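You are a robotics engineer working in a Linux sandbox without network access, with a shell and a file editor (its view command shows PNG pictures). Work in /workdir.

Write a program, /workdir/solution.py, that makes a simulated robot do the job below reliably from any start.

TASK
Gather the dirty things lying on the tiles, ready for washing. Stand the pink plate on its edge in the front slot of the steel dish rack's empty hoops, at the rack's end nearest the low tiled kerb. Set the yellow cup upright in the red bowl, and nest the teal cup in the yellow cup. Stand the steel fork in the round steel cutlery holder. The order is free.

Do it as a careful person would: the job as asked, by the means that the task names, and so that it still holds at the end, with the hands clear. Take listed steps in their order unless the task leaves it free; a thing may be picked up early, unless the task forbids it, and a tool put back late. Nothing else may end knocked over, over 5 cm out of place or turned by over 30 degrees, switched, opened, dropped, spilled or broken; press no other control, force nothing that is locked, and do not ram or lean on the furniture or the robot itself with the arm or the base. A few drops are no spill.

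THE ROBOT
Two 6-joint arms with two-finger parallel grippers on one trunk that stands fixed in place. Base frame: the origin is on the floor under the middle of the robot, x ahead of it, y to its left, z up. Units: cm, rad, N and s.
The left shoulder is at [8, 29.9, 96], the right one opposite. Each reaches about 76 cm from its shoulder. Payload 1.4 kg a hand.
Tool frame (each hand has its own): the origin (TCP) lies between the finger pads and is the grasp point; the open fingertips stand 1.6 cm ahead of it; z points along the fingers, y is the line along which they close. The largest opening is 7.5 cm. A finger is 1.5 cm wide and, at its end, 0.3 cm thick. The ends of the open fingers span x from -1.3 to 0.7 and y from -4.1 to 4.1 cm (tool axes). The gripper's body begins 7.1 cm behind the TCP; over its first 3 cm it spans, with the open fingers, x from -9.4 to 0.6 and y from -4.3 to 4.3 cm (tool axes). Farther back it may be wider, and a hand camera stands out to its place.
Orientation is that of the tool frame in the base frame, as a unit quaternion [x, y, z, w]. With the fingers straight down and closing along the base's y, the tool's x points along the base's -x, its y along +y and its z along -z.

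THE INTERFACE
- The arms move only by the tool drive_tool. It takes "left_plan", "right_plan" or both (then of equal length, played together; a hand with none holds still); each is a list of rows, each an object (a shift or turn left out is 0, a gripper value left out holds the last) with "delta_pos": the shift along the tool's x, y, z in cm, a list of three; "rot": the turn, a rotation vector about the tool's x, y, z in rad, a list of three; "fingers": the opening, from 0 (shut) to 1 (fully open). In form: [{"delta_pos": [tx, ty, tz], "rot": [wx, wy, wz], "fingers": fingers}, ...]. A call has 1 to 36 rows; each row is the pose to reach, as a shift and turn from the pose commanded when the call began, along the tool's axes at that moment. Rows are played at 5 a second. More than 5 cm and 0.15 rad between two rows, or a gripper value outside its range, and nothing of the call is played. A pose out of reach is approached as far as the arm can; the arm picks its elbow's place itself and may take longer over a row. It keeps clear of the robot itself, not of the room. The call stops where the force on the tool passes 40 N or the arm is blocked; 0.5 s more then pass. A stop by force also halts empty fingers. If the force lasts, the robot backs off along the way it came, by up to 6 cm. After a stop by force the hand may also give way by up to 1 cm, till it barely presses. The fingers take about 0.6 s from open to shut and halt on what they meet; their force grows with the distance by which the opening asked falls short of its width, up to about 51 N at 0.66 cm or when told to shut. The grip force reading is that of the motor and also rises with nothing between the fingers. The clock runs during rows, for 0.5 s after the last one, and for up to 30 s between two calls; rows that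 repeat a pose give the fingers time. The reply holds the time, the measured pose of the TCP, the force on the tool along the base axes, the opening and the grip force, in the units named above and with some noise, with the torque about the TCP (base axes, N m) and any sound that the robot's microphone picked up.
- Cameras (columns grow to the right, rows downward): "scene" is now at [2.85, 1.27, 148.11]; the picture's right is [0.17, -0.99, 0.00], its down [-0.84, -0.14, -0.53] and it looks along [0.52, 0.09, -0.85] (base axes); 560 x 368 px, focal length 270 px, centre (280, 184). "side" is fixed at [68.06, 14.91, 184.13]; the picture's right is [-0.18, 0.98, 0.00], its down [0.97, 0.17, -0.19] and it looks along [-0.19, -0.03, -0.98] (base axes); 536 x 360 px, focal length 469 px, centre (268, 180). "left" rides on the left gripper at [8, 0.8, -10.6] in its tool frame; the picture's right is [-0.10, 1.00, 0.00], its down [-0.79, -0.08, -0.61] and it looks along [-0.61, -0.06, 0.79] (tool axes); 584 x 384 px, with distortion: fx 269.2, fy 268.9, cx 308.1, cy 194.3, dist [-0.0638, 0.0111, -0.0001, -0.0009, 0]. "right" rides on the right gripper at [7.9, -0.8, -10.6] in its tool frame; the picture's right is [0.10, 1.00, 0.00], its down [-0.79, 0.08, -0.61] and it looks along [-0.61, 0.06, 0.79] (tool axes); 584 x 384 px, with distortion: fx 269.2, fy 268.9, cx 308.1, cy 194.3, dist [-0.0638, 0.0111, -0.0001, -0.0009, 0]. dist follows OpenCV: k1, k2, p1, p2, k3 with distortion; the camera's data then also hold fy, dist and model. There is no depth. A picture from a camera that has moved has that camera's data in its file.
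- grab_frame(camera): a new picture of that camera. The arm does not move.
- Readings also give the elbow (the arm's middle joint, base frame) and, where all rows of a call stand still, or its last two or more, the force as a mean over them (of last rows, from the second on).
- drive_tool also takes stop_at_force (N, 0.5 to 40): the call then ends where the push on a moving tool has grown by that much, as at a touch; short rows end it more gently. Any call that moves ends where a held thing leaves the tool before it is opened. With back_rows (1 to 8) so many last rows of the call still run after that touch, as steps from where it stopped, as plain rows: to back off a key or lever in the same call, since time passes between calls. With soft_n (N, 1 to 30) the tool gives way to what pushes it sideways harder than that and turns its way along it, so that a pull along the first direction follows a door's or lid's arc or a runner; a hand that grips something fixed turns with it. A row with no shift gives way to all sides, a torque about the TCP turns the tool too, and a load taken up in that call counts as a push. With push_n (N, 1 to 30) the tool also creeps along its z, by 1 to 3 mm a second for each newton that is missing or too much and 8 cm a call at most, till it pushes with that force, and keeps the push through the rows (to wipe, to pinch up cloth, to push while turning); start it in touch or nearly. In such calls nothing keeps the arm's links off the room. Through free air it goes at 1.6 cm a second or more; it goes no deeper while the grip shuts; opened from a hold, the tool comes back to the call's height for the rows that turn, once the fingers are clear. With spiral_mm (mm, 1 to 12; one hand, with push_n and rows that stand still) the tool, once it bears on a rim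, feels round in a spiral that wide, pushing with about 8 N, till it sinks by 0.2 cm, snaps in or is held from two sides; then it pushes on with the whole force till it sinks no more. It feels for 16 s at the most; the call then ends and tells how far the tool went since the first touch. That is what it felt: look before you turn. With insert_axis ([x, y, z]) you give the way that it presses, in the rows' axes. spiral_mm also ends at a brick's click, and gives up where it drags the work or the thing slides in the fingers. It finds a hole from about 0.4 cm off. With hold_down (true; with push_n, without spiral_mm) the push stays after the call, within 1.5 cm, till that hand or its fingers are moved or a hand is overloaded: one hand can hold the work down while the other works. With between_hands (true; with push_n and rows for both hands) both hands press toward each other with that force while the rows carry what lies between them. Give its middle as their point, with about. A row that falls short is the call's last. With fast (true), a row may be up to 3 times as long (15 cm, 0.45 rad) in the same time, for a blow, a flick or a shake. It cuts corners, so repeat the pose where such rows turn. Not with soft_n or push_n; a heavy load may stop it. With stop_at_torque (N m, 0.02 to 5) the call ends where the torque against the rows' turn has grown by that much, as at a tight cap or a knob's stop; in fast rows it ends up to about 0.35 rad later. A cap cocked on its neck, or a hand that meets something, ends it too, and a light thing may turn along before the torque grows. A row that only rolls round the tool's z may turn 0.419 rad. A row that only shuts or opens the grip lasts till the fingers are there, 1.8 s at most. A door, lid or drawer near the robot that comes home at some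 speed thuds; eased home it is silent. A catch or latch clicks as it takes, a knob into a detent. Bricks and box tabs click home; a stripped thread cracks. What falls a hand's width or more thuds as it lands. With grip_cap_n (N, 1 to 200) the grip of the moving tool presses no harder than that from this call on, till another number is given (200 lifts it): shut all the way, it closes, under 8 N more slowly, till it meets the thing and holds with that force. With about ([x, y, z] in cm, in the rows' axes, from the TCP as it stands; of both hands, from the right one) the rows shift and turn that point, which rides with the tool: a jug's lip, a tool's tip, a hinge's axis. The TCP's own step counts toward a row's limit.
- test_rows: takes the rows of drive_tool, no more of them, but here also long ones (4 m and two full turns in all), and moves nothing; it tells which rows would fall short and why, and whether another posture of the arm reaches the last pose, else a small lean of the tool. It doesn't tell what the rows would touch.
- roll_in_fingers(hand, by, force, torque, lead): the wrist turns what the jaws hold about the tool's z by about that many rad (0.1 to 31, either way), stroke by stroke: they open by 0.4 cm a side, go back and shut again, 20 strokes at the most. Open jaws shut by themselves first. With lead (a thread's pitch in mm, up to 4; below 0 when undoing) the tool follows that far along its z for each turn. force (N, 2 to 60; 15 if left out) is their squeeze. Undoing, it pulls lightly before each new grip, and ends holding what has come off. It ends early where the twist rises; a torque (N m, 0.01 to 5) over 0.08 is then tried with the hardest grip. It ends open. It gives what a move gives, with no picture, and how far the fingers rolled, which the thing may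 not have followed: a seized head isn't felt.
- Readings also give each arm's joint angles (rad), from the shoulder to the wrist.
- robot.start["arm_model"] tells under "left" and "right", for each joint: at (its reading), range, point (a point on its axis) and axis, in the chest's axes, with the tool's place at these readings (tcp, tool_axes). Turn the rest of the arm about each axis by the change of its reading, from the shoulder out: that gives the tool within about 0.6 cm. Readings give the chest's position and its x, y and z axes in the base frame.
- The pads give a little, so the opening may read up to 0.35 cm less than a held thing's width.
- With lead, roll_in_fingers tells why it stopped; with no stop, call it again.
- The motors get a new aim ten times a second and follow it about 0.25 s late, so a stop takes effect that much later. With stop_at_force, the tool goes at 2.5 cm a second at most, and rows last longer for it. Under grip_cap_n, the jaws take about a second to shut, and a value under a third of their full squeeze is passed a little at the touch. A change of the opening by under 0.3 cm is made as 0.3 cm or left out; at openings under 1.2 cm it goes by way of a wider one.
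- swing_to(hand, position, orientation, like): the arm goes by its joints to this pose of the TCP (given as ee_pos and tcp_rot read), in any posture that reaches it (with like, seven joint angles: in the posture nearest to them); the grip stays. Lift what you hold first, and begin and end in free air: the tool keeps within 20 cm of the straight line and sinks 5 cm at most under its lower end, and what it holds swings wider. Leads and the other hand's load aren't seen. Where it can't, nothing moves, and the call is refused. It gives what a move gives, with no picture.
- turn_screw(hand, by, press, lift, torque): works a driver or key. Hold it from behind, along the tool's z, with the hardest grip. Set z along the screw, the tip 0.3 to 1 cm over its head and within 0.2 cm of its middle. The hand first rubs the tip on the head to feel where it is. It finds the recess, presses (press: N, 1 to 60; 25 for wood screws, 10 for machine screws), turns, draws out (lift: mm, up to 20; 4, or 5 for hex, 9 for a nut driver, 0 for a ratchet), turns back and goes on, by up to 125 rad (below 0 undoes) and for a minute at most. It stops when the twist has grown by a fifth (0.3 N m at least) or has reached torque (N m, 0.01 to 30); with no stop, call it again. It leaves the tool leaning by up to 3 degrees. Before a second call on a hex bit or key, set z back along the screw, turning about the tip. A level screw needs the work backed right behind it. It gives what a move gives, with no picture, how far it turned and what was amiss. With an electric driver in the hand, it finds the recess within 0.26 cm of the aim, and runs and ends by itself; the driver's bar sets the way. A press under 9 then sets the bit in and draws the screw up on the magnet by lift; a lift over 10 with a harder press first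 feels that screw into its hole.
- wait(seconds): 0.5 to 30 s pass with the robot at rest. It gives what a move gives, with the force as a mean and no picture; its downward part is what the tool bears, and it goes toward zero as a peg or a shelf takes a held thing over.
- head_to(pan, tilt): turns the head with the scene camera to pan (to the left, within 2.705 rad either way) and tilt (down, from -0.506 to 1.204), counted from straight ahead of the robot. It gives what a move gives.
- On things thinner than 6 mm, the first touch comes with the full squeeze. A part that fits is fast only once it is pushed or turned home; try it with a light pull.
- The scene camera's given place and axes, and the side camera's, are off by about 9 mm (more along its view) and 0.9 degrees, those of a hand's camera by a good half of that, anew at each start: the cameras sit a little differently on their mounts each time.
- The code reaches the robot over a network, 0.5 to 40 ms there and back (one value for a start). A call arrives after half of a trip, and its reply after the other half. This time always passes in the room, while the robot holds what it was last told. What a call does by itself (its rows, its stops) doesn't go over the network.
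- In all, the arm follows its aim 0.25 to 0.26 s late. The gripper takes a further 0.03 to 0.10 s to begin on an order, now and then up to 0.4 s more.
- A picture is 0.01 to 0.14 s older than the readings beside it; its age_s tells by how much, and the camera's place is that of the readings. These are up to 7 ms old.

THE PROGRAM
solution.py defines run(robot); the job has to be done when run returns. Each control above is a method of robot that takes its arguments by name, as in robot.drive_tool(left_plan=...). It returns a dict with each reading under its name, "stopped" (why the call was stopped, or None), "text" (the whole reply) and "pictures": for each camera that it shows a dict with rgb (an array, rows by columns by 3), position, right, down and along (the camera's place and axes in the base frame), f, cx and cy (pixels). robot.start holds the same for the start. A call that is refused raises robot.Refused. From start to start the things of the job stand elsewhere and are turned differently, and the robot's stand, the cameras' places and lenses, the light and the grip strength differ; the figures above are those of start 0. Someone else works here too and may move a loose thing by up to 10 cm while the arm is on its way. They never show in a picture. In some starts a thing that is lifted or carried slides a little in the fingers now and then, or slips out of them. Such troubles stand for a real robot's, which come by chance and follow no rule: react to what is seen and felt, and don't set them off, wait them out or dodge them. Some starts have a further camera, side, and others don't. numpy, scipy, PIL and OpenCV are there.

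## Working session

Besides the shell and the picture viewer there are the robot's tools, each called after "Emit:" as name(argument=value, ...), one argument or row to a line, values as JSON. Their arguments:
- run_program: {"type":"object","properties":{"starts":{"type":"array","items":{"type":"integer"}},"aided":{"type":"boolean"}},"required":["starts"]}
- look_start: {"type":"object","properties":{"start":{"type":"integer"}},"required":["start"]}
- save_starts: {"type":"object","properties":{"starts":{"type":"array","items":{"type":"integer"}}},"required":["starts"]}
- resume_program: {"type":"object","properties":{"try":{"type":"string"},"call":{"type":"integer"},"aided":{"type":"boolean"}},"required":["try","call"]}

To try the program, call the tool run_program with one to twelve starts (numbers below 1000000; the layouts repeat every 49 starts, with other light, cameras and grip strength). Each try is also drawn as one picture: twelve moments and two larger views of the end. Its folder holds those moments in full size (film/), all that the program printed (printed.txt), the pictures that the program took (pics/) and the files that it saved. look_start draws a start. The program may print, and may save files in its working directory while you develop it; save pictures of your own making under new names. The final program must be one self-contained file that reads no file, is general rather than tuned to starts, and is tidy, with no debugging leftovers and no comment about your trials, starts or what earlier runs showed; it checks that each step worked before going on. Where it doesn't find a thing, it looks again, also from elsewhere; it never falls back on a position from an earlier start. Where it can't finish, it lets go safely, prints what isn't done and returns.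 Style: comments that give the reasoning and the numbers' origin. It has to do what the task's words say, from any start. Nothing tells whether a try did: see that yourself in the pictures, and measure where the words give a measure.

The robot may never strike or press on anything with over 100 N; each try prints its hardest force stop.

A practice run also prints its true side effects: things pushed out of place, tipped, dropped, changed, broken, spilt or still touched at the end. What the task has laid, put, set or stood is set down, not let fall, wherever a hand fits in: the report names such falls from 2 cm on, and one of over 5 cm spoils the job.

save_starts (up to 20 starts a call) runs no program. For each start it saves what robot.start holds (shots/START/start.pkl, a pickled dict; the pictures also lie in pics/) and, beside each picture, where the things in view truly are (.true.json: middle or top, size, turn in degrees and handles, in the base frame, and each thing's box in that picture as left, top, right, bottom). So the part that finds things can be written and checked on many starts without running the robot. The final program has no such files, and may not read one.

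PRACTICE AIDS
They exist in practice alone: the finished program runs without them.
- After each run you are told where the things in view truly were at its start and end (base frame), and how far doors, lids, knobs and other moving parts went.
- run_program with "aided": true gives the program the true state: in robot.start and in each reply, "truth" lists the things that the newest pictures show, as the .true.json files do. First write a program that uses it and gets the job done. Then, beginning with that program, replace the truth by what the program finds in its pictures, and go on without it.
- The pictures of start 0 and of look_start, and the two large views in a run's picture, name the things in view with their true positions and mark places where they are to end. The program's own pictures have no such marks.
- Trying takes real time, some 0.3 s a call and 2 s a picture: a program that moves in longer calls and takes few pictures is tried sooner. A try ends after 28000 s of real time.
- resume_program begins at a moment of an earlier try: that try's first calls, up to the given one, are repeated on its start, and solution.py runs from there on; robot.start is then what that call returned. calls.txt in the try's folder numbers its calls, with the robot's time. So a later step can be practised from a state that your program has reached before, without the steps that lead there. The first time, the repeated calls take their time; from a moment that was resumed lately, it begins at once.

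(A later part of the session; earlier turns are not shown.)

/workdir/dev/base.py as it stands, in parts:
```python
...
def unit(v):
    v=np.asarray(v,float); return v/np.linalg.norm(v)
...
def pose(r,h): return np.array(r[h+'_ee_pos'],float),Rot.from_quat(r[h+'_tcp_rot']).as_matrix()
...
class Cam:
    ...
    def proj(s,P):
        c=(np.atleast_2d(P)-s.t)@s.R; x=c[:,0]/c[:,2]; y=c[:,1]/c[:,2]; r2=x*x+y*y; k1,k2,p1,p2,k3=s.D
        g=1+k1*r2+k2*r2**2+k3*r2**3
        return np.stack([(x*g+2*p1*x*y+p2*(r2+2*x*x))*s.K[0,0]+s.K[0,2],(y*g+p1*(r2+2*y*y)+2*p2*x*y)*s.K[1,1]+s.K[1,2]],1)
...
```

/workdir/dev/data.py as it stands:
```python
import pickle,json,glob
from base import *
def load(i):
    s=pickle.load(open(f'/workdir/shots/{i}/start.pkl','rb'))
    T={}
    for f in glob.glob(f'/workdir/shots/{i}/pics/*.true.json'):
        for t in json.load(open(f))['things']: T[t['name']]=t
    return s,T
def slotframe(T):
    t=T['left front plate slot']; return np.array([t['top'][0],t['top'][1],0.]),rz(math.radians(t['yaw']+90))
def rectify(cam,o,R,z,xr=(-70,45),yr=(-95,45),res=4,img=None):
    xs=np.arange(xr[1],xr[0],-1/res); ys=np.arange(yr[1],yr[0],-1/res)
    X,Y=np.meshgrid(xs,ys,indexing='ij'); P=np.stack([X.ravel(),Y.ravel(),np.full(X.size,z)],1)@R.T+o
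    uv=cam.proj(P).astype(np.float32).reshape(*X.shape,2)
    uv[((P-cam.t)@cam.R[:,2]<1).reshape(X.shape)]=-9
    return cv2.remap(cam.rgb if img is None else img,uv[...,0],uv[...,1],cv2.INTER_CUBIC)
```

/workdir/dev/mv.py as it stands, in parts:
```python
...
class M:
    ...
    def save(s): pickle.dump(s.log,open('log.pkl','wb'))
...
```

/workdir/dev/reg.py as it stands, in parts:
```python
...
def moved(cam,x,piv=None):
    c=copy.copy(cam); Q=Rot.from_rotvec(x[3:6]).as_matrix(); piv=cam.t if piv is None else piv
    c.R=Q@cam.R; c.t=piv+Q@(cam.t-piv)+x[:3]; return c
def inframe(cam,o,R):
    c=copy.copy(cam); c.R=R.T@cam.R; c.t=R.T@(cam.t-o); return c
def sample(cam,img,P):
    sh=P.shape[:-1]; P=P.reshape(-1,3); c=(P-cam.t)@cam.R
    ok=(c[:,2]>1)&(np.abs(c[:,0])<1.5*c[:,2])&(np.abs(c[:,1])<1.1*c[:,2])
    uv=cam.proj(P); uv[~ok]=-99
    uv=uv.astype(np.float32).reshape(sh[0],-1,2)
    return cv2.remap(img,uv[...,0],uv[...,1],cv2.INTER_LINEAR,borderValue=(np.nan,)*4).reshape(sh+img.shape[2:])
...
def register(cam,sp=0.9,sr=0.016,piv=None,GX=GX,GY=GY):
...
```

```bash
cd /workdir; cat > t.py <<'E'
import sys; sys.path.insert(0,'dev')
from reg import *
from PIL import Image
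from scipy.ndimage import map_coordinates
np.set_printoptions(suppress=True,linewidth=200)
def toolcam(pic,r,h):
    p,R=pose(r,h); return inframe(Cam(pic),p,R)
# finger polyline (x, y beyond pad, z): outer base C, kink B, tip outer A, tip inner A2, far tip corner D, far base E
F0=np.array([[0.6,2.3,-5.8],[0.5,0.75,-1.8],[0.3,0.25,1.1],[0.3,0.0,1.1],[-0.6,0,1.0],[-4.5,0.15,-4.5]])
def outline(F,gap=7.5,n=(10,10,2,4,12)):
    P=np.vstack([a+(b-a)*((np.arange(k)+.5)/k)[:,None] for a,b,k in zip(F,F[1:],n)]); T=np.vstack([np.tile(unit(b-a),(k,1)) for a,b,k in zip(F,F[1:],n)])
    P=P+[0,gap/2,0]
    return np.vstack([P,P*[1,-1,1]]),np.vstack([T,-T*[1,-1,1]])
def normals(cam,P,T):
    uv=cam.proj(P); t=cam.proj(P+0.01*T)-uv; t/=np.linalg.norm(t,axis=1)[:,None]; return uv,np.stack([-t[:,1],t[:,0]],1)
def at(g,uv): return map_coordinates(g,[uv[...,1],uv[...,0]],order=1,mode='nearest')
data=[]
for i in range(40):
    s,T=load(i)
    for h in ('left','right'):
        cam=toolcam(s['pictures'][h],s,h); g=cv2.GaussianBlur(np.log(cam.rgb.astype(np.float32).max(2)+12),(0,0),0.8)
        P,Tn=outline(F0); uv,n=normals(cam,P,Tn)
        best=[]
        D=np.array([(a,b) for a in range(-30,31,1) for b in range(-30,31,1)],float)
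        for f in (slice(0,38),slice(38,76)):
            q=uv[f][None]+D[:,None]; sc=np.clip(at(g,q+3*n[f])-at(g,q-3*n[f]),-.3,.5).mean(1); best.append((D[sc.argmax()],sc.max()))
        tgt=np.vstack([uv[:38]+best[0][0],uv[38:]+best[1][0]])
        t=least_squares(lambda t:(moved(cam,np.r_[t,0,0,0]).proj(P)-tgt).ravel(),np.zeros(3)).x
        data.append([cam,g,np.r_[t,0,0,0],min(best[0][1],best[1][1]),h])
F=F0.copy()
for it in range(8):
    P,Tn=outline(F); obs=[]
    for d in data:
        cam,g,x=d[:3]; uv,n=normals(moved(cam,x),P,Tn); o=np.arange(-6,6.1,.5) if it<4 else np.arange(-3,3.1,.25)
        I=np.exp(g); q=uv[:,None]+o[None,:,None]*n[:,None]; e=at(I,q+.7*n[:,None])-at(I,q-.7*n[:,None]); k=e.argmax(1)
        ok=(at(g,uv+(o[k]+2.5)[:,None]*n)-at(g,uv+(o[k]-2.5)[:,None]*n))>0.3
        m=uv+o[k][:,None]*n; obs.append((m,n,ok))
        d[2]=least_squares(lambda x:np.r_[((moved(cam,x).proj(P)-m)*n).sum(1)*ok/0.5,x[:3]/0.5,x[3:]/0.006],x,loss='soft_l1').x
    good=[k for k,d in enumerate(data) if d[3]>0.25]
    mean=np.mean([data[k][2] for k in good],0)
    for d in data: d[2]=d[2]-mean
    F=F-mean[:3]; Fp=F.copy()
    def res(v):
        P,_=outline(v.reshape(-1,3))
        return np.concatenate([((moved(data[k][0],data[k][2]).proj(P)-obs[k][0])*obs[k][1]).sum(1)*obs[k][2] for k in good]+[(v-Fp.ravel())*3])
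    r=least_squares(res,F.ravel(),loss='soft_l1',f_scale=0.5); F=r.x.reshape(-1,3)
    print(it,len(good),mean.round(3),np.median(np.abs(r.fun[r.fun!=0])).round(2))
print(F.round(2))
for h in ('left','right'):
    X=np.array([data[k][2] for k in good if data[k][4]==h]); print(h,X.mean(0).round(3),X.std(0).round(3),np.abs(X).max(0).round(2))
E
time python3 t.py 2>&1
```

```text
0 72 [ 0.11  -0.084 -0.575 -0.003 -0.02  -0.003] 0.4
1 72 [-0.015 -0.052  0.015 -0.003  0.001 -0.001] 0.31
2 72 [ 0.003 -0.053  0.001 -0.003 -0.    -0.001] 0.39
3 72 [ 0.001 -0.046  0.003 -0.002 -0.    -0.001] 0.41
4 72 [ 0.002 -0.037  0.004 -0.002 -0.    -0.   ] 0.27
5 72 [ 0.004 -0.026  0.002 -0.001 -0.     0.   ] 0.26
6 72 [ 0.002 -0.027 -0.003 -0.001  0.    -0.   ] 0.25
7 72 [-0.001 -0.024 -0.004 -0.001  0.     0.   ] 0.25
[[ 0.42  3.23 -6.84]
 [ 0.37  0.9  -0.93]
 [ 0.42  0.37  1.75]
 [ 0.31  0.11  1.77]
 [-0.87  0.05  1.49]
 [-4.83  0.29 -2.75]]
left [-0.027  0.08   0.051  0.001  0.001  0.001] [0.436 0.256 0.504 0.005 0.006 0.006] [1.04 0.46 1.34 0.01 0.02 0.02]
right [ 0.033 -0.1   -0.064 -0.001 -0.001 -0.001] [0.428 0.268 0.435 0.006 0.005 0.004] [1.29 0.64 0.97 0.02 0.01 0.01]
real	0m15.603s
user	0m16.157s
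sys	0m0.276s
```

```bash
cd /workdir; cat >> dev/reg.py <<'E'
from scipy.ndimage import map_coordinates
FING=np.array([[0.42,3.23,-6.9],[0.37,0.9,-1.0],[0.42,0.37,1.68],[0.31,0.11,1.70],[-0.87,0.05,1.42],[-4.83,0.29,-2.82]])
def outline(F=FING,gap=7.5,n=(10,10,2,4,12)):
    P=np.vstack([a+(b-a)*((np.arange(k)+.5)/k)[:,None] for a,b,k in zip(F,F[1:],n)]); T=np.vstack([np.tile(unit(b-a),(k,1)) for a,b,k in zip(F,F[1:],n)])
    P=P+[0,gap/2,0]
    return np.vstack([P,P*[1,-1,1]]),np.vstack([T,-T*[1,-1,1]])
def normals(cam,P,T):
    uv=cam.proj(P); t=cam.proj(P+0.01*T)-uv; t/=np.linalg.norm(t,axis=1)[:,None]; return uv,np.stack([-t[:,1],t[:,0]],1)
def at(g,uv): return map_coordinates(g,[uv[...,1],uv[...,0]],order=1,mode='nearest')
def toolcam(pic,r,h):
    p,R=pose(r,h); return inframe(Cam(pic),p,R)
def handeye(cam,rgb):
    g=cv2.GaussianBlur(np.log(rgb.astype(np.float32).max(2)+12),(0,0),0.8); P,Tn=outline(); uv,n=normals(cam,P,Tn); best=[]
    D=np.array([(a,b) for a in range(-36,37) for b in range(-36,37)],float)
    for f in (slice(0,38),slice(38,76)):
        q=uv[f][None]+D[:,None]; sc=np.clip(at(g,q+3*n[f])-at(g,q-3*n[f]),-.3,.5).mean(1); best.append(D[sc.argmax()])
    tgt=np.vstack([uv[:38]+best[0],uv[38:]+best[1]])
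    x=np.r_[least_squares(lambda t:(moved(cam,np.r_[t,0,0,0]).proj(P)-tgt).ravel(),np.zeros(3)).x,0,0,0]
    I=np.exp(g)
    for it in range(3):
        uv,n=normals(moved(cam,x),P,Tn); o=np.arange(-4,4.1,.25); q=uv[:,None]+o[None,:,None]*n[:,None]; k=(at(I,q+.7*n[:,None])-at(I,q-.7*n[:,None])).argmax(1)
        m=uv+o[k][:,None]*n; ok=at(g,m+2.5*n)-at(g,m-2.5*n)>0.3
        r=least_squares(lambda x:np.r_[((moved(cam,x).proj(P)-m)*n).sum(1)*ok/1.0,x[:3]/0.5,x[3:]/0.006],x,loss='soft_l1'); x=r.x
    return moved(cam,x),x
def register_wide(cam,piv):
    best=None
    for a in (0,-.07,.07):
        for b in (0,-.07,.07):
            for c in (0,-.07,.07):
                cc,d,m,e=register(moved(cam,np.array([0,0,0,a,b,c]),piv),sp=1.0,sr=0.05,piv=piv); n=(np.abs(e)<0.1).sum()
                if best is None or n>best[0]: best=(n,cc,m,e)
    return best
E
cat > t.py <<'E'
import sys; sys.path.insert(0,'dev')
from reg import *
np.set_printoptions(suppress=True,linewidth=200)
out={}
for i in (7,27,36,39):
    log=pickle.load(open(f'runs/005_start{i}/log.pkl','rb'))
    s,T=load(i); o,R=slotframe(T)
    for h in ('left','right'):
        L=[(x['pictures'][c],r) for c,x,r in log if c==h and r[c+'_finger_gap']>7]
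        he,xx=handeye(toolcam(*L[0],h),np.median([p['rgb'] for p,r in L],0))
        print(i,h,xx.round(3),[handeye(toolcam(p,r,h),p['rgb'])[1][:3].round(2) for p,r in L[:4]])
        D=[]
        for pic,r in L:
            p,Rt=pose(r,h); cam=Cam(pic); cam.R=Rt@he.R; cam.t=p+Rt@he.t
            n,cc,m,e=register_wide(inframe(cam,o,R),R.T@(p-o)); g=np.abs(e)<.1
            if n>=25 and len({(a,b) for a,b in m[g][:,2:4]})>=4:
                Rtrue=R@cc.R@he.R.T; D.append((ik(h,p,Rt),o+R@cc.t-Rtrue@he.t,Rtrue,n))
        out[i,h]=D
pickle.dump(out,open('dev/herr.pkl','wb'))
E
time python3 t.py 2>&1
cat > t2.py <<'E'
import sys; sys.path.insert(0,'dev')
from reg import *
np.set_printoptions(suppress=True,linewidth=200)
out=pickle.load(open('dev/herr.pkl','rb'))
for (i,h),D in out.items():
    def res(x):
        o=[]
        for q,p,R,n in D:
            a,B,_=fk(h,q+x[:6]); a=a+x[6:9]; B=B@Rot.from_rotvec(x[9:12]).as_matrix()
            o.append(np.r_[(a-p),np.degrees(Rot.from_matrix(B@R.T).as_rotvec())])
        return np.array(o)
    for free in (0.01,1):
        r=least_squares(lambda x:np.r_[(res(x)/[.1,.1,.1,.3,.3,.3]).ravel(),x[:6]/.06,x[6:9]/free,x[9:]/0.006],np.zeros(12),loss='soft_l1')
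        print(i,h,len(D),np.degrees(r.x[:6]).round(1),r.x[6:9].round(2),np.degrees(r.x[9:]).round(1),'rms',np.sqrt((res(r.x)**2).mean(0)).round(2))
    print('     raw',np.mean([p-fk(h,q)[0] for q,p,R,n in D],0).round(2),np.std([p-fk(h,q)[0] for q,p,R,n in D],0).round(2))
E
python3 t2.py
```

```text
7 left [ 0.011 -0.177  0.726  0.004 -0.001  0.001] [array([ 0.01, -0.18,  0.74]), array([ 0.03, -0.23,  0.71]), array([ 0.06, -0.21,  0.72]), array([ 0.01, -0.25,  0.68])]
7 right [-0.154  0.021 -0.199 -0.005  0.005  0.001] [array([-0.1 ,  0.03, -0.17]), array([-0.15,  0.01, -0.17]), array([-0.22,  0.04, -0.21]), array([-0.16, -0.02, -0.17])]
27 left [ 0.176 -0.24  -0.016  0.003  0.002 -0.001] [array([ 0.17, -0.19, -0.01]), array([ 0.17, -0.27, -0.06]), array([ 0.21, -0.28, -0.03]), array([ 0.16, -0.23, -0.07])]
27 right [-0.062 -0.518  0.107  0.008  0.002 -0.002] [array([-0.02, -0.52,  0.11]), array([-0.07, -0.44,  0.08]), array([-0.09, -0.52,  0.04]), array([-0.06, -0.53,  0.13])]
36 left [-0.457  0.045 -0.152  0.008  0.001 -0.004] [array([-0.48,  0.06, -0.17]), array([-0.45,  0.02, -0.16]), array([-0.45,  0.01, -0.11]), array([-0.48,  0.03, -0.11])]
36 right [-0.417  0.181  0.04  -0.002 -0.004 -0.002] [array([-0.42,  0.22,  0.02]), array([-0.45,  0.23, -0.07]), array([-0.42,  0.2 ,  0.09]), array([-0.36,  0.22,  0.08])]
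39 left [ 0.314  0.158  0.177  0.004  0.001 -0.004] [array([0.29, 0.16, 0.17]), array([0.32, 0.2 , 0.17]), array([0.34, 0.16, 0.19]), array([0.26, 0.16, 0.11])]
39 right [-0.322 -0.029  0.024 -0.001 -0.005  0.002] [array([-0.31, -0.04,  0.01]), array([-0.31, -0.07, -0.05]), array([-0.36, -0.09, -0.04]), array([-0.34, -0.03, -0.09])]
7 left 5 [ 1.  -1.1  1.2 -1.4  0.4 -0.6] [-0. -0.  0.] [-0.1 -0.2 -0. ] rms [0.08 0.08 0.18 0.24 0.21 0.14]
7 left 5 [-0.2 -0.1 -0.5 -0.8  0.3 -1.8] [-0.79 -0.47 -0.17] [ 0.  -0.1 -0. ] rms [0.03 0.09 0.11 0.21 0.07 0.15]
     raw [-0.15 -0.41 -0.  ] [0.02 0.15 0.13]
7 right 8 [-0.4 -1.1  1.2 -1.  -0.9 -0.6] [-0. -0. -0.] [-0.1 -0.  -0.1] rms [0.06 0.05 0.07 0.15 0.1  0.19]
7 right 8 [-0.  -0.6  0.3 -0.6 -1.  -0.2] [-0.17 -0.32 -0.15] [-0.   0.  -0.1] rms [0.02 0.06 0.05 0.12 0.09 0.19]
     raw [-0.12 -0.04  0.04] [0.04 0.06 0.07]
27 left 5 [ 0.7 -4.6  5.4 -5.8 -2.   3.6] [-0.  0. -0.] [-0.  -0.1 -0.1] rms [0.26 0.23 0.35 0.36 0.29 0.12]
27 left 5 [-0.6 -0.3 -3.8 -1.  -2.2  2.3] [-2.02  0.09 -1.61] [ 0.  0. -0.] rms [0.08 0.05 0.28 0.34 0.13 0.12]
     raw [-0.48 -1.04  0.06] [0.35 0.25 0.22]
27 right 8 [-0.1  0.6 -0.7  0.8 -0.  -3.3] [ 0.  0. -0.] [ 0.1  0.1 -0.1] rms [0.04 0.14 0.06 0.13 0.13 0.15]
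27 right 8 [ 0.3 -0.5  0.2  1.  -0.1 -2.9] [ 0.56 -0.07 -0.19] [ 0.2  0.  -0.1] rms [0.02 0.07 0.05 0.12 0.12 0.15]
     raw [ 0.04 -0.27  0.02] [0.14 0.14 0.08]
36 left 5 [-0.8  3.  -3.2  4.2  1.2 -0.9] [ 0. -0.  0.] [ 0.1  0.1 -0.1] rms [0.12 0.26 0.15 0.23 0.19 0.11]
36 left 5 [-0.1  0.3  0.7  3.3  1.2 -0.1] [ 1.42 -0.18  0.12] [-0.  -0.  -0.1] rms [0.03 0.09 0.06 0.24 0.09 0.12]
     raw [ 0.11  0.84 -0.13] [0.23 0.31 0.08]
36 right 8 [-0.5  2.3 -2.4  2.8  0.8 -1.6] [ 0.  0. -0.] [-0.1 -0.1 -0.1] rms [0.08 0.24 0.14 0.16 0.21 0.17]
36 right 8 [ 0.5 -0.4  0.   3.3  0.7 -0.7] [ 1.41 -0.05 -0.45] [-0.1 -0.2 -0. ] rms [0.05 0.08 0.06 0.15 0.13 0.17]
     raw [ 0.14 -0.59 -0.13] [0.14 0.26 0.08]
39 left 6 [ 0.7  0.5 -0.5  0.7  1.7 -1.8] [ 0. -0. -0.] [-0.2  0.  -0.1] rms [0.14 0.09 0.04 0.15 0.12 0.1 ]
39 left 6 [ 0.1  0.2 -1.8  2.3  1.7 -2.3] [-0.01 -0.33 -0.72] [-0.2  0.  -0.1] rms [0.08 0.08 0.05 0.15 0.14 0.1 ]
     raw [ 0.1   0.22 -0.02] [0.17 0.16 0.05]
39 right 8 [ 1.3 -3.7  4.  -4.2  1.1  6.7] [-0. -0. -0.] [ 0.2 -0.1  0. ] rms [0.09 0.19 0.27 0.15 0.22 0.16]
39 right 8 [-0.1 -0.5 -0.6 -2.9  1.   5.3] [-1.74  0.08 -0.38] [ 0.2 -0.1  0. ] rms [0.03 0.08 0.06 0.1  0.1  0.15]
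     raw [-0.31  0.58  0.08] [0.32 0.24 0.13]
real	0m53.213s
user	0m46.477s
sys	0m2.623s
```

```bash
cd /workdir; cat > t.py <<'E'
import sys; sys.path.insert(0,'dev')
from reg import *
from PIL import Image,ImageDraw
import warnings; warnings.simplefilter('ignore')
cams=pickle.load(open('dev/cams.pkl','rb'))
def stack(P,L):
    a=np.array([sample(c,c.rgb.astype(np.float32),P) for c in L])
    return np.clip(np.nan_to_num(np.nanmedian(a,0))*1.3,0,255).astype(np.uint8)
def sl(L,z,xr,yr,res):
    X,Y=np.meshgrid(np.arange(xr[1],xr[0],-1/res),np.arange(yr[1],yr[0],-1/res),indexing='ij')
    im=Image.fromarray(stack(np.stack([X,Y,X*0+z],-1),L)); d=ImageDraw.Draw(im); d.text((40,3),f'z={z}',fill='yellow')
    for x in range(xr[0],xr[1],10): d.text((0,(xr[1]-x)*res-5),f'-{x}',fill='cyan')
    for y in range(yr[0],yr[1],10): d.text(((yr[1]-y)*res,im.height-14),f'|{y}',fill='cyan')
    return np.array(im)
L=list(cams.values())
top=np.hstack([sl(L,z,(-70,0),(-110,-40),5) for z in (88,100,106,112,120)])
B=[]
for (i,n),c in cams.items():
    s,T=load(i); o,R=slotframe(T); B.append(inframe(c,-R.T@o,R.T))
mid=np.hstack([sl(B,z,(-20,30),(-50,50),5) for z in (86,88,90)]+[np.zeros((250,250,3),np.uint8)])
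bot=np.hstack([sl(L,z,(-40,30),(-40,40),5) for z in (78,80,96,102)]+[np.zeros((350,150,3),np.uint8)])
Image.fromarray(np.vstack([top,mid,bot])).save('a.png')
E
time python3 t.py
```

```text
real	0m36.287s
user	0m38.051s
sys	0m3.206s
```

View /workdir/a.png

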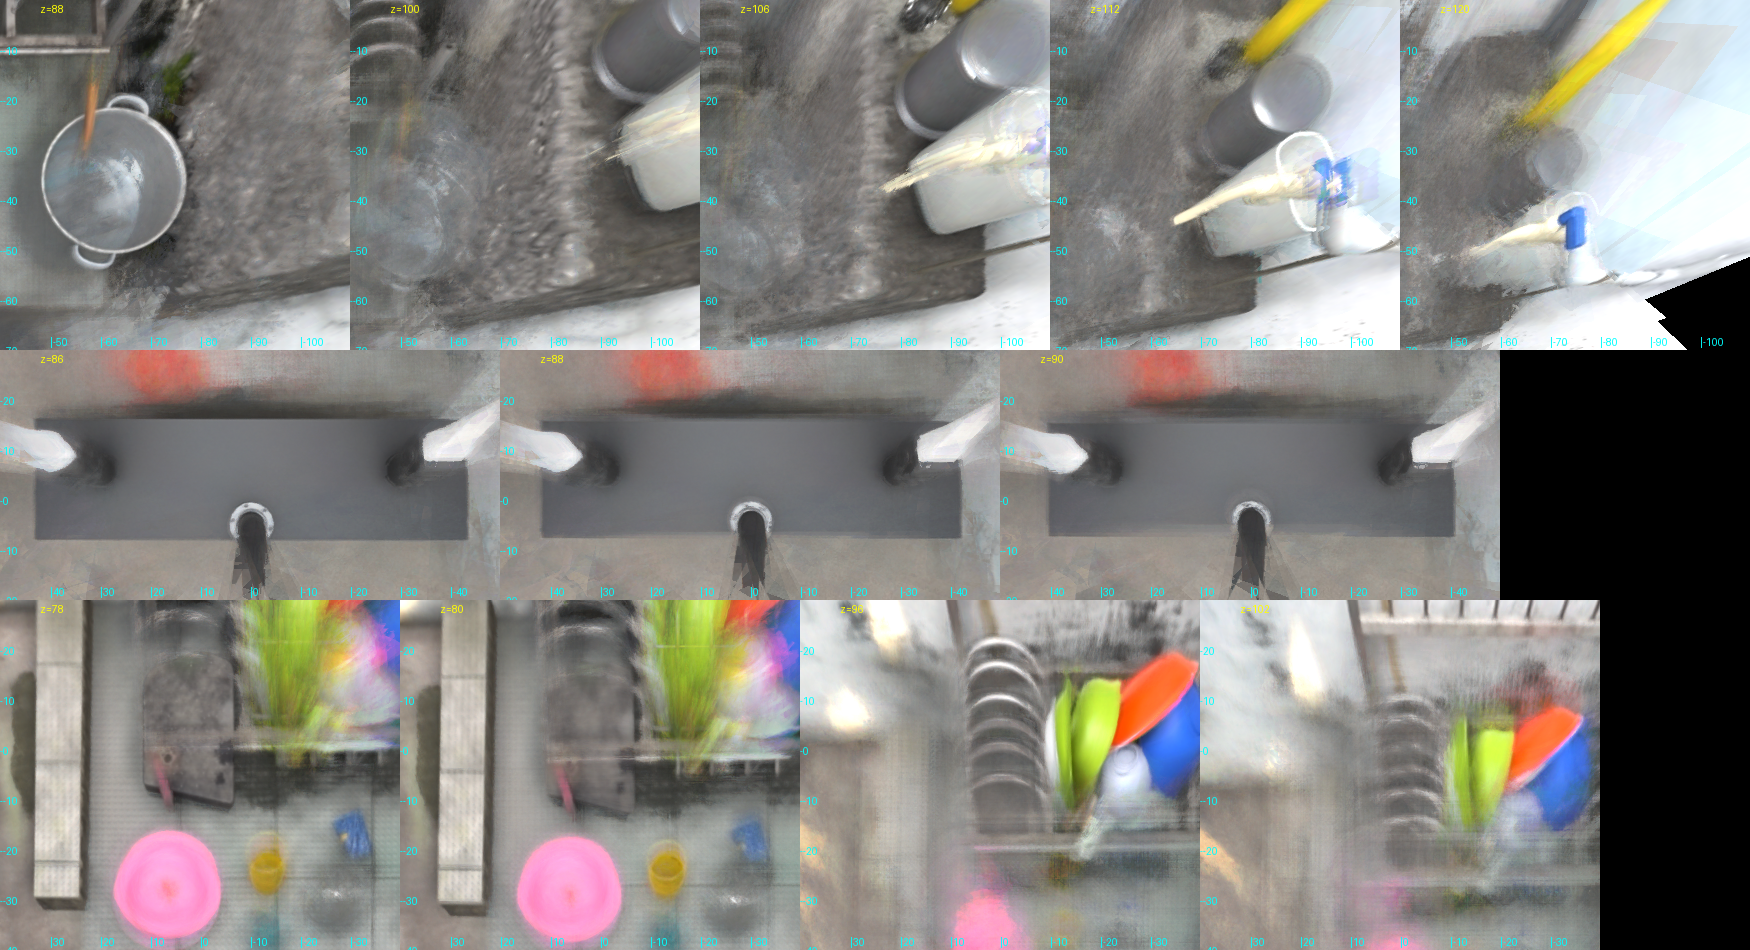

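```bash
cd /workdir; ls; ls dev runs; cat dev/base.py dev/data.py dev/reg.py dev/mv.py
```

```text
a.png
b.png
dev
dump.py
m0.png
m1.png
m2.png
m3.png
pics
runs
shots
solution.py
start0
t.py
t2.py
dev:
__pycache__
base.py
cams.pkl
data.py
herr.pkl
mont.py
mv.py
reg.py

runs:
003_start1
004_start1
005_start27
005_start36
005_start39
005_start7
import math, numpy as np, cv2
from scipy.spatial.transform import Rotation as Rot
def unit(v):
    v=np.asarray(v,float); return v/np.linalg.norm(v)
def rx(a): c,s=math.cos(a),math.sin(a); return np.array([[1,0,0],[0,c,-s],[0,s,c]])
def ry(a): c,s=math.cos(a),math.sin(a); return np.array([[c,0,s],[0,1,0],[-s,0,c]])
def rz(a): c,s=math.cos(a),math.sin(a); return np.array([[c,-s,0],[s,c,0],[0,0,1]])
DOWN=np.diag([-1.,1.,-1.])
L1,L2,OFF,L4=26.4,25.225,0.2405,7.4
WT=np.array([-4.4,0,-16.63])
LO=np.array([-2.583,-1.536,0.035,-1.536,0.035,-2.059]);HI=np.array([3.019,2.059,3.054,1.536,3.107,2.059])
def sg(h): return -1. if h=='left' else 1.
def base(h): return np.array([6.,30. if h=='left' else -30.,96.])
def fk(h,q):
    s=sg(h); A=rz(s*q[0])
    sh=base(h)+A@[2,0,0]
    el=sh+A@ry(q[1])@[0,0,L1]
    w4=el+A@ry(q[1]+q[2]-OFF)@[0,0,L2]
    B=A@ry(q[1]+q[2]+q[3]-math.pi)
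    w=w4+B@[0,0,-L4]
    R=B@rx(-s*(q[4]-math.pi/2))@rz(-s*q[5])@DOWN
    return w-R@WT,R,(sh,el,w4,w)
def ik(h,p,R):
    s=sg(h); w=p+R@WT; d=w-base(h); yaw=math.atan2(d[1],d[0])
    M=rz(-yaw)@R@DOWN
    b=math.asin(max(-1,min(1,-M[1,2]))); a=math.atan2(M[0,2],M[2,2]); c=math.atan2(M[1,0],M[1,1])
    r=math.hypot(d[0],d[1])-2+L4*math.sin(a); z=d[2]+L4*math.cos(a)
    D=math.hypot(r,z); ce=(D*D-L1*L1-L2*L2)/(2*L1*L2)
    if abs(ce)>1: return None
    e=math.acos(ce); q2=math.atan2(r,z)-math.atan2(L2*math.sin(e),L1+L2*math.cos(e)); q3=e+OFF
    return np.array([s*yaw,q2,q3,a+math.pi-q2-q3,math.pi/2-s*b,-s*c])
def margin(q): return -1 if q is None else min((q-LO).min(),(HI-q).min())
def q6(r,h): q=r[h+'_joint angles']; return np.array(q[:2]+q[3:]) if isinstance(q,list) else np.delete(q,2)
def pose(r,h): return np.array(r[h+'_ee_pos'],float),Rot.from_quat(r[h+'_tcp_rot']).as_matrix()
def frame(z,x):
    z=unit(z); x=unit(np.asarray(x,float)-z*np.dot(x,z)); return np.column_stack([x,np.cross(z,x),z])
class Cam:
    def __init__(s,p):
        s.rgb=p.get('rgb'); s.t=np.array(p['position'],float); s.R=np.column_stack([p['right'],p['down'],p['along']]).astype(float)
        u,_,v=np.linalg.svd(s.R); s.R=u@v
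        s.K=np.array([[p['f'],0,p['cx']],[0,p.get('fy',p['f']),p['cy']],[0,0,1.]]); s.D=np.array(p.get('dist',[0]*5),float)
    def proj(s,P):
        c=(np.atleast_2d(P)-s.t)@s.R; x=c[:,0]/c[:,2]; y=c[:,1]/c[:,2]; r2=x*x+y*y; k1,k2,p1,p2,k3=s.D
        g=1+k1*r2+k2*r2**2+k3*r2**3
        return np.stack([(x*g+2*p1*x*y+p2*(r2+2*x*x))*s.K[0,0]+s.K[0,2],(y*g+p1*(r2+2*y*y)+2*p2*x*y)*s.K[1,1]+s.K[1,2]],1)
    def rays(s,uv):
        n=cv2.undistortPoints(np.asarray(uv,float).reshape(-1,1,2),s.K,s.D).reshape(-1,2)
        return np.column_stack([n,np.ones(len(n))])@s.R.T
    def hit(s,uv,z):
        d=s.rays(uv); return s.t+d*((z-s.t[2])/d[:,2])[:,None]
import pickle,json,glob
from base import *
def load(i):
    s=pickle.load(open(f'/workdir/shots/{i}/start.pkl','rb'))
    T={}
    for f in glob.glob(f'/workdir/shots/{i}/pics/*.true.json'):
        for t in json.load(open(f))['things']: T[t['name']]=t
    return s,T
def slotframe(T):
    t=T['left front plate slot']; return np.array([t['top'][0],t['top'][1],0.]),rz(math.radians(t['yaw']+90))
def rectify(cam,o,R,z,xr=(-70,45),yr=(-95,45),res=4,img=None):
    xs=np.arange(xr[1],xr[0],-1/res); ys=np.arange(yr[1],yr[0],-1/res)
    X,Y=np.meshgrid(xs,ys,indexing='ij'); P=np.stack([X.ravel(),Y.ravel(),np.full(X.size,z)],1)@R.T+o
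    uv=cam.proj(P).astype(np.float32).reshape(*X.shape,2)
    uv[((P-cam.t)@cam.R[:,2]<1).reshape(X.shape)]=-9
    return cv2.remap(cam.rgb if img is None else img,uv[...,0],uv[...,1],cv2.INTER_CUBIC)
from data import *
import copy
from scipy.optimize import least_squares
from scipy.ndimage import gaussian_filter1d
GX=[-43.3,-23.3]; GY=[4.65,-15.35,-35.35,-55.35]
def moved(cam,x,piv=None):
    c=copy.copy(cam); Q=Rot.from_rotvec(x[3:6]).as_matrix(); piv=cam.t if piv is None else piv
    c.R=Q@cam.R; c.t=piv+Q@(cam.t-piv)+x[:3]; return c
def inframe(cam,o,R):
    c=copy.copy(cam); c.R=R.T@cam.R; c.t=R.T@(cam.t-o); return c
def sample(cam,img,P):
    sh=P.shape[:-1]; P=P.reshape(-1,3); c=(P-cam.t)@cam.R
    ok=(c[:,2]>1)&(np.abs(c[:,0])<1.5*c[:,2])&(np.abs(c[:,1])<1.1*c[:,2])
    uv=cam.proj(P); uv[~ok]=-99
    uv=uv.astype(np.float32).reshape(sh[0],-1,2)
    return cv2.remap(img,uv[...,0],uv[...,1],cv2.INTER_LINEAR,borderValue=(np.nan,)*4).reshape(sh+img.shape[2:])
def joints(cam,reach,GX=GX,GY=GY):
    g=np.log(cv2.cvtColor(cam.rgb,cv2.COLOR_RGB2GRAY).astype(np.float32)+12)
    off=np.arange(-reach-.7,reach+.71,0.1); al=np.linspace(-1.4,1.4,9); out=[]
    for ax,L,span in ((0,GX,(-58,21)),(1,GY,(-56,-9))):
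        for li,c in enumerate(L):
            s=np.arange(span[0],span[1],2.5)
            P=np.zeros((len(s),len(al),len(off),3)); P[...,2]=75; P[...,ax]=c+off; P[...,1-ax]=(s[:,None]+al)[...,None]
            v=sample(cam,g,P)
            r=np.minimum(v[...,:-14],v[...,14:])-v[...,7:-7]
            r=np.nan_to_num(np.sort(np.nan_to_num(r,nan=-1),1)[:,2:6].mean(1))
            r=gaussian_filter1d(r,1.0,axis=1)
            for i in range(len(s)):
                k=r[i].argmax()
                if r[i,k]>0.09 and 0<k<r.shape[1]-1:
                    w=np.clip(r[i]-0.4*r[i,k],0,None)*(np.abs(np.arange(r.shape[1])-k)<=4)
                    p=np.array([0,0,75.]); p[ax]=c+(w*off[7:-7]).sum()/w.sum(); p[1-ax]=s[i]
                    out.append((*cam.proj(p)[0],ax,li,c,r[i,k]))
    return np.array(out).reshape(-1,6)
def register(cam,sp=0.9,sr=0.016,piv=None,GX=GX,GY=GY):
    x=np.zeros(6); sig=np.array([sp]*3+[sr]*3)
    for reach,scales in ((3.0,(1.0,0.4)),(1.2,(0.3,0.12)),(0.6,(0.07,))):
        m=joints(moved(cam,x,piv),reach,GX,GY)
        if len(m)<5: return cam,x,m,np.zeros(0)
        ax=m[:,2].astype(int)
        def res(x): return moved(cam,x,piv).hit(m[:,:2],75)[np.arange(len(m)),ax]-m[:,4]
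        for sc in scales:
            for it in range(6):
                r=res(x); J=np.stack([(res(x+1e-4*np.eye(6)[k])-r)/1e-4 for k in range(6)],1)
                w=1/(1+(r/sc)**2)**2/0.1**2
                x=x-np.linalg.solve(J.T@(J*w[:,None])+np.diag(1/sig**2),J.T@(w*r)+x/sig**2)
    return moved(cam,x,piv),x,m,res(x)
from scipy.ndimage import map_coordinates
FING=np.array([[0.42,3.23,-6.9],[0.37,0.9,-1.0],[0.42,0.37,1.68],[0.31,0.11,1.70],[-0.87,0.05,1.42],[-4.83,0.29,-2.82]])
def outline(F=FING,gap=7.5,n=(10,10,2,4,12)):
    P=np.vstack([a+(b-a)*((np.arange(k)+.5)/k)[:,None] for a,b,k in zip(F,F[1:],n)]); T=np.vstack([np.tile(unit(b-a),(k,1)) for a,b,k in zip(F,F[1:],n)])
    P=P+[0,gap/2,0]
    return np.vstack([P,P*[1,-1,1]]),np.vstack([T,-T*[1,-1,1]])
def normals(cam,P,T):
    uv=cam.proj(P); t=cam.proj(P+0.01*T)-uv; t/=np.linalg.norm(t,axis=1)[:,None]; return uv,np.stack([-t[:,1],t[:,0]],1)
def at(g,uv): return map_coordinates(g,[uv[...,1],uv[...,0]],order=1,mode='nearest')
def toolcam(pic,r,h):
    p,R=pose(r,h); return inframe(Cam(pic),p,R)
def handeye(cam,rgb):
    g=cv2.GaussianBlur(np.log(rgb.astype(np.float32).max(2)+12),(0,0),0.8); P,Tn=outline(); uv,n=normals(cam,P,Tn); best=[]
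    D=np.array([(a,b) for a in range(-36,37) for b in range(-36,37)],float)
    for f in (slice(0,38),slice(38,76)):
        q=uv[f][None]+D[:,None]; sc=np.clip(at(g,q+3*n[f])-at(g,q-3*n[f]),-.3,.5).mean(1); best.append(D[sc.argmax()])
    tgt=np.vstack([uv[:38]+best[0],uv[38:]+best[1]])
    x=np.r_[least_squares(lambda t:(moved(cam,np.r_[t,0,0,0]).proj(P)-tgt).ravel(),np.zeros(3)).x,0,0,0]
    I=np.exp(g)
    for it in range(3):
        uv,n=normals(moved(cam,x),P,Tn); o=np.arange(-4,4.1,.25); q=uv[:,None]+o[None,:,None]*n[:,None]; k=(at(I,q+.7*n[:,None])-at(I,q-.7*n[:,None])).argmax(1)
        m=uv+o[k][:,None]*n; ok=at(g,m+2.5*n)-at(g,m-2.5*n)>0.3
        r=least_squares(lambda x:np.r_[((moved(cam,x).proj(P)-m)*n).sum(1)*ok/1.0,x[:3]/0.5,x[3:]/0.006],x,loss='soft_l1'); x=r.x
    return moved(cam,x),x
def register_wide(cam,piv):
    best=None
    for a in (0,-.07,.07):
        for b in (0,-.07,.07):
            for c in (0,-.07,.07):
                cc,d,m,e=register(moved(cam,np.array([0,0,0,a,b,c]),piv),sp=1.0,sr=0.05,piv=piv); n=(np.abs(e)<0.1).sum()
                if best is None or n>best[0]: best=(n,cc,m,e)
    return best
from base import *
import pickle
def pitch(a,yaw=0,roll=0): return rz(math.radians(yaw))@ry(-math.radians(a))@DOWN@rz(math.radians(roll))
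class M:
    def __init__(s,robot): s.robot=robot; s.r=robot.start; s.log=[]
    def rows(s,h,poses,f=None,**kw):
        for k in range(0,len(poses),36):
            p0,R0=pose(s.r,h)
            rows=[dict(delta_pos=list(R0.T@(p-p0)),rot=list(Rot.from_matrix(R0.T@R).as_rotvec())) for p,R in poses[k:k+36]]
            if f is not None:
                for i,x in enumerate(rows): x['fingers']=float(f if np.isscalar(f) else f[k+i])
            s.r=s.robot.drive_tool(**{h+'_plan':rows},**kw)
            if s.r['stopped']: break
    def rep(s,h,p,R):
        p0,R0=pose(s.r,h)
        print(h,'err',(p0-p).round(2),np.degrees(Rot.from_matrix(R0@R.T).as_rotvec()).round(1),s.r['stopped'],s.r[h+'_force'],'gap',s.r[h+'_finger_gap'],s.r[h+'_grasp_force'],s.r['t'],round(margin(ik(h,p,R)),2),[l for l in s.r['text'].split('\n') if 'reach' in l or 'sound' in l or 'heard' in l])
    def go(s,h,p,R,f=None,its=1,step=3,**kw):
        p=np.array(p,float)
        for it in range(its):
            p0,R0=pose(s.r,h); w=Rot.from_matrix(R0.T@R).as_rotvec()
            n=max(1,int(np.ceil(max(np.linalg.norm(p-p0)/step,np.linalg.norm(w)/0.04/step))))
            s.rows(h,[(p0+(p-p0)*t,R0@Rot.from_rotvec(w*t).as_matrix()) for t in np.arange(1,n+1)/n],f,**kw); s.rep(h,p,R)
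    def goj(s,h,p,R,f=None):
        p=np.array(p,float); q0=q6(s.r,h); q1=ik(h,p,R); n=2
        while True:
            P=[fk(h,q0+(q1-q0)*t)[:2] for t in np.arange(0,n+1)/n]
            if max(max(np.linalg.norm(a[0]-b[0])/3.5,Rot.from_matrix(a[1].T@b[1]).magnitude()/0.13) for a,b in zip(P,P[1:]))<1: break
            n+=1
        s.rows(h,P[1:],f); s.rep(h,p,R)
    def grip(s,h,f,n=4,**kw):
        s.r=s.robot.drive_tool(**{h+'_plan':[dict(fingers=f)]*n},**kw); print('grip',s.r[h+'_finger_gap'],s.r[h+'_grasp_force'],s.r[h+'_force'],s.r['stopped'])
    def shot(s,*cs):
        for c in cs: x=s.robot.grab_frame(camera=c); s.log.append((c,x,s.r))
        return x
    def save(s): pickle.dump(s.log,open('log.pkl','wb'))
def truth(r): return {t['name']:t for t in r['truth']}
```

```bash
cd /workdir; cat solution.py; python3 -c "
import json;print(json.dumps(json.load(open('shots/25/pics/000_scene.true.json')),indent=0)[:3000])"; ls shots/25 shots/25/pics
```

```text
import sys
sys.path.insert(0,'/workdir/dev')
from mv import *
def run(robot):
    m=M(robot)
    for h,y in (('left',1),('right',-1)):
        for p,a,yaw,roll in (((30,20,98),0,0,0),((30,20,92),0,0,40),((30,20,92),0,0,-40),((36,14,98),10,-30,0),((40,18,97),0,-20,90),((40,18,97),0,-20,-90),((45,22,104),25,0,0),((32,5,96),0,-40,0),((32,22,96),20,-80,-50)):
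            p=np.array(p,float)*[1,y,1]; R=pitch(a,yaw*y,roll*y)
            if margin(ik(h,p,R))<0.05: print('skip',p); continue
            m.goj(h,p,R); m.shot(h)
        m.goj(h,np.array([25,45*y,103.]),pitch(10,30*y))
        m.grip(h,0); m.shot(h); m.grip(h,0.4); m.shot(h)
    m.shot('scene')
    m.save()
{
"time_s": 0.0,
"things": [
{
"name": "pink plate",
"centre": [
52.6,
30.0,
76.7
],
"size": [
21.4,
20.9,
3.5
],
"yaw": -84.0,
"tilt": 0,
"foot_top_z": [
75.0,
78.5
],
"box": [
170,
147,
229,
195
]
},
{
"name": "left front plate slot",
"top": [
82.6,
26.3,
84.5
],
"size": [
21.6,
4.8
],
"yaw": -84.0
},
{
"name": "yellow cup",
"centre": [
53.9,
12.6,
79.0
],
"size": [
7.4,
7.2,
8.0
],
"yaw": -33.0,
"tilt": 0,
"foot_top_z": [
75.0,
83.0
],
"box": [
235,
152,
256,
178
]
},
{
"name": "dirty bowl",
"top": [
33.0,
25.0,
76.0
],
"size": [
7.8,
7.8
],
"yaw": -84.0
},
{
"name": "teal cup",
"centre": [
43.0,
10.7,
79.0
],
"size": [
7.4,
7.2,
8.0
],
"yaw": 13.0,
"tilt": 0,
"foot_top_z": [
75.0,
83.0
],
"box": [
236,
177,
259,
205
]
},
{
"name": "dirty cup",
"top": [
53.9,
12.6,
75.6
],
"size": [
4.0,
4.0
],
"yaw": -33.0
},
{
"name": "fork",
"centre": [
30.5,
-1.2,
76.1
],
"size": [
19.5,
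2.5,
2.2
],
"yaw": 79.0,
"tilt": 0,
"foot_top_z": [
75.0,
77.2
],
"handles": [
[
30.0,
-3.9,
75.7
]
],
"box": [
253,
221,
311,
240
]
},
{
"name": "spoon holder",
"top": [
55.9,
0.1,
75.4
],
"size": [
6.6,
6.6
],
"yaw": -170.0
},
{
"name": "big wash pot",
"centre": [
53.4,
-39.9,
81.3
],
"size": [
28.4,
35.9,
12.6
],
"yaw": -97.0,
"tilt": 0,
"foot_top_z": [
75.0,
87.6
],
"box": [
350,
122,
443,
207
]
},
{
"name": "steel wok turner",
"centre": [
61.8,
-35.2,
85.1
],
"size": [
31.7,
7.6,
1.9
],
"yaw": -152.0,
"tilt": 39,
"foot_top_z": [
74.5,
95.7
],
"box": [
365,
101,
383,
158
]
},
{
"name": "red bowl",
"centre": [
33.0,
25.0,
78.2
],
"size": [
15.8,
15.4,
6.5
],
"yaw": -84.0,
"tilt": 0,
"foot_top_z": [
75.0,
81.5
],
"box": [
173,
193,
225,
240
]
},
{
"name": "steel spoon holder",
"centre": [
55.9,
0.1,
80.8
],
"size": [
10.0,
9.8,
11.5
],
"yaw": -170.0,
"tilt": 0,
"foot_top_z": [
75.0,
86.5
],
"box": [
266,
140,
295,
179
]
},
{
"name": "blue tap lever",
"centre": [
45.1,
-51.7,
120.2
],
"handles": [
[
42.5,
-51.9,
120.3
]
],
"moves": "turns",
"axis": [
0.0,
0.0,
1.0
],
"pivot": [
47.3,
-51.5,
117.0
],
"now": 0.0,
"shut_open": [
0.0,
90.0
],
"box": [
525,
78,
560,
108
]
}
]
}
shots/25:
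pics
start.pkl

shots/25/pics:
000_left.json
000_left.png
000_left.true.json
000_right.json
000_right.png
000_right.true.json
000_scene.json
000_scene.png
000_scene.true.json
000_side.json
000_side.png
000_side.true.json
```

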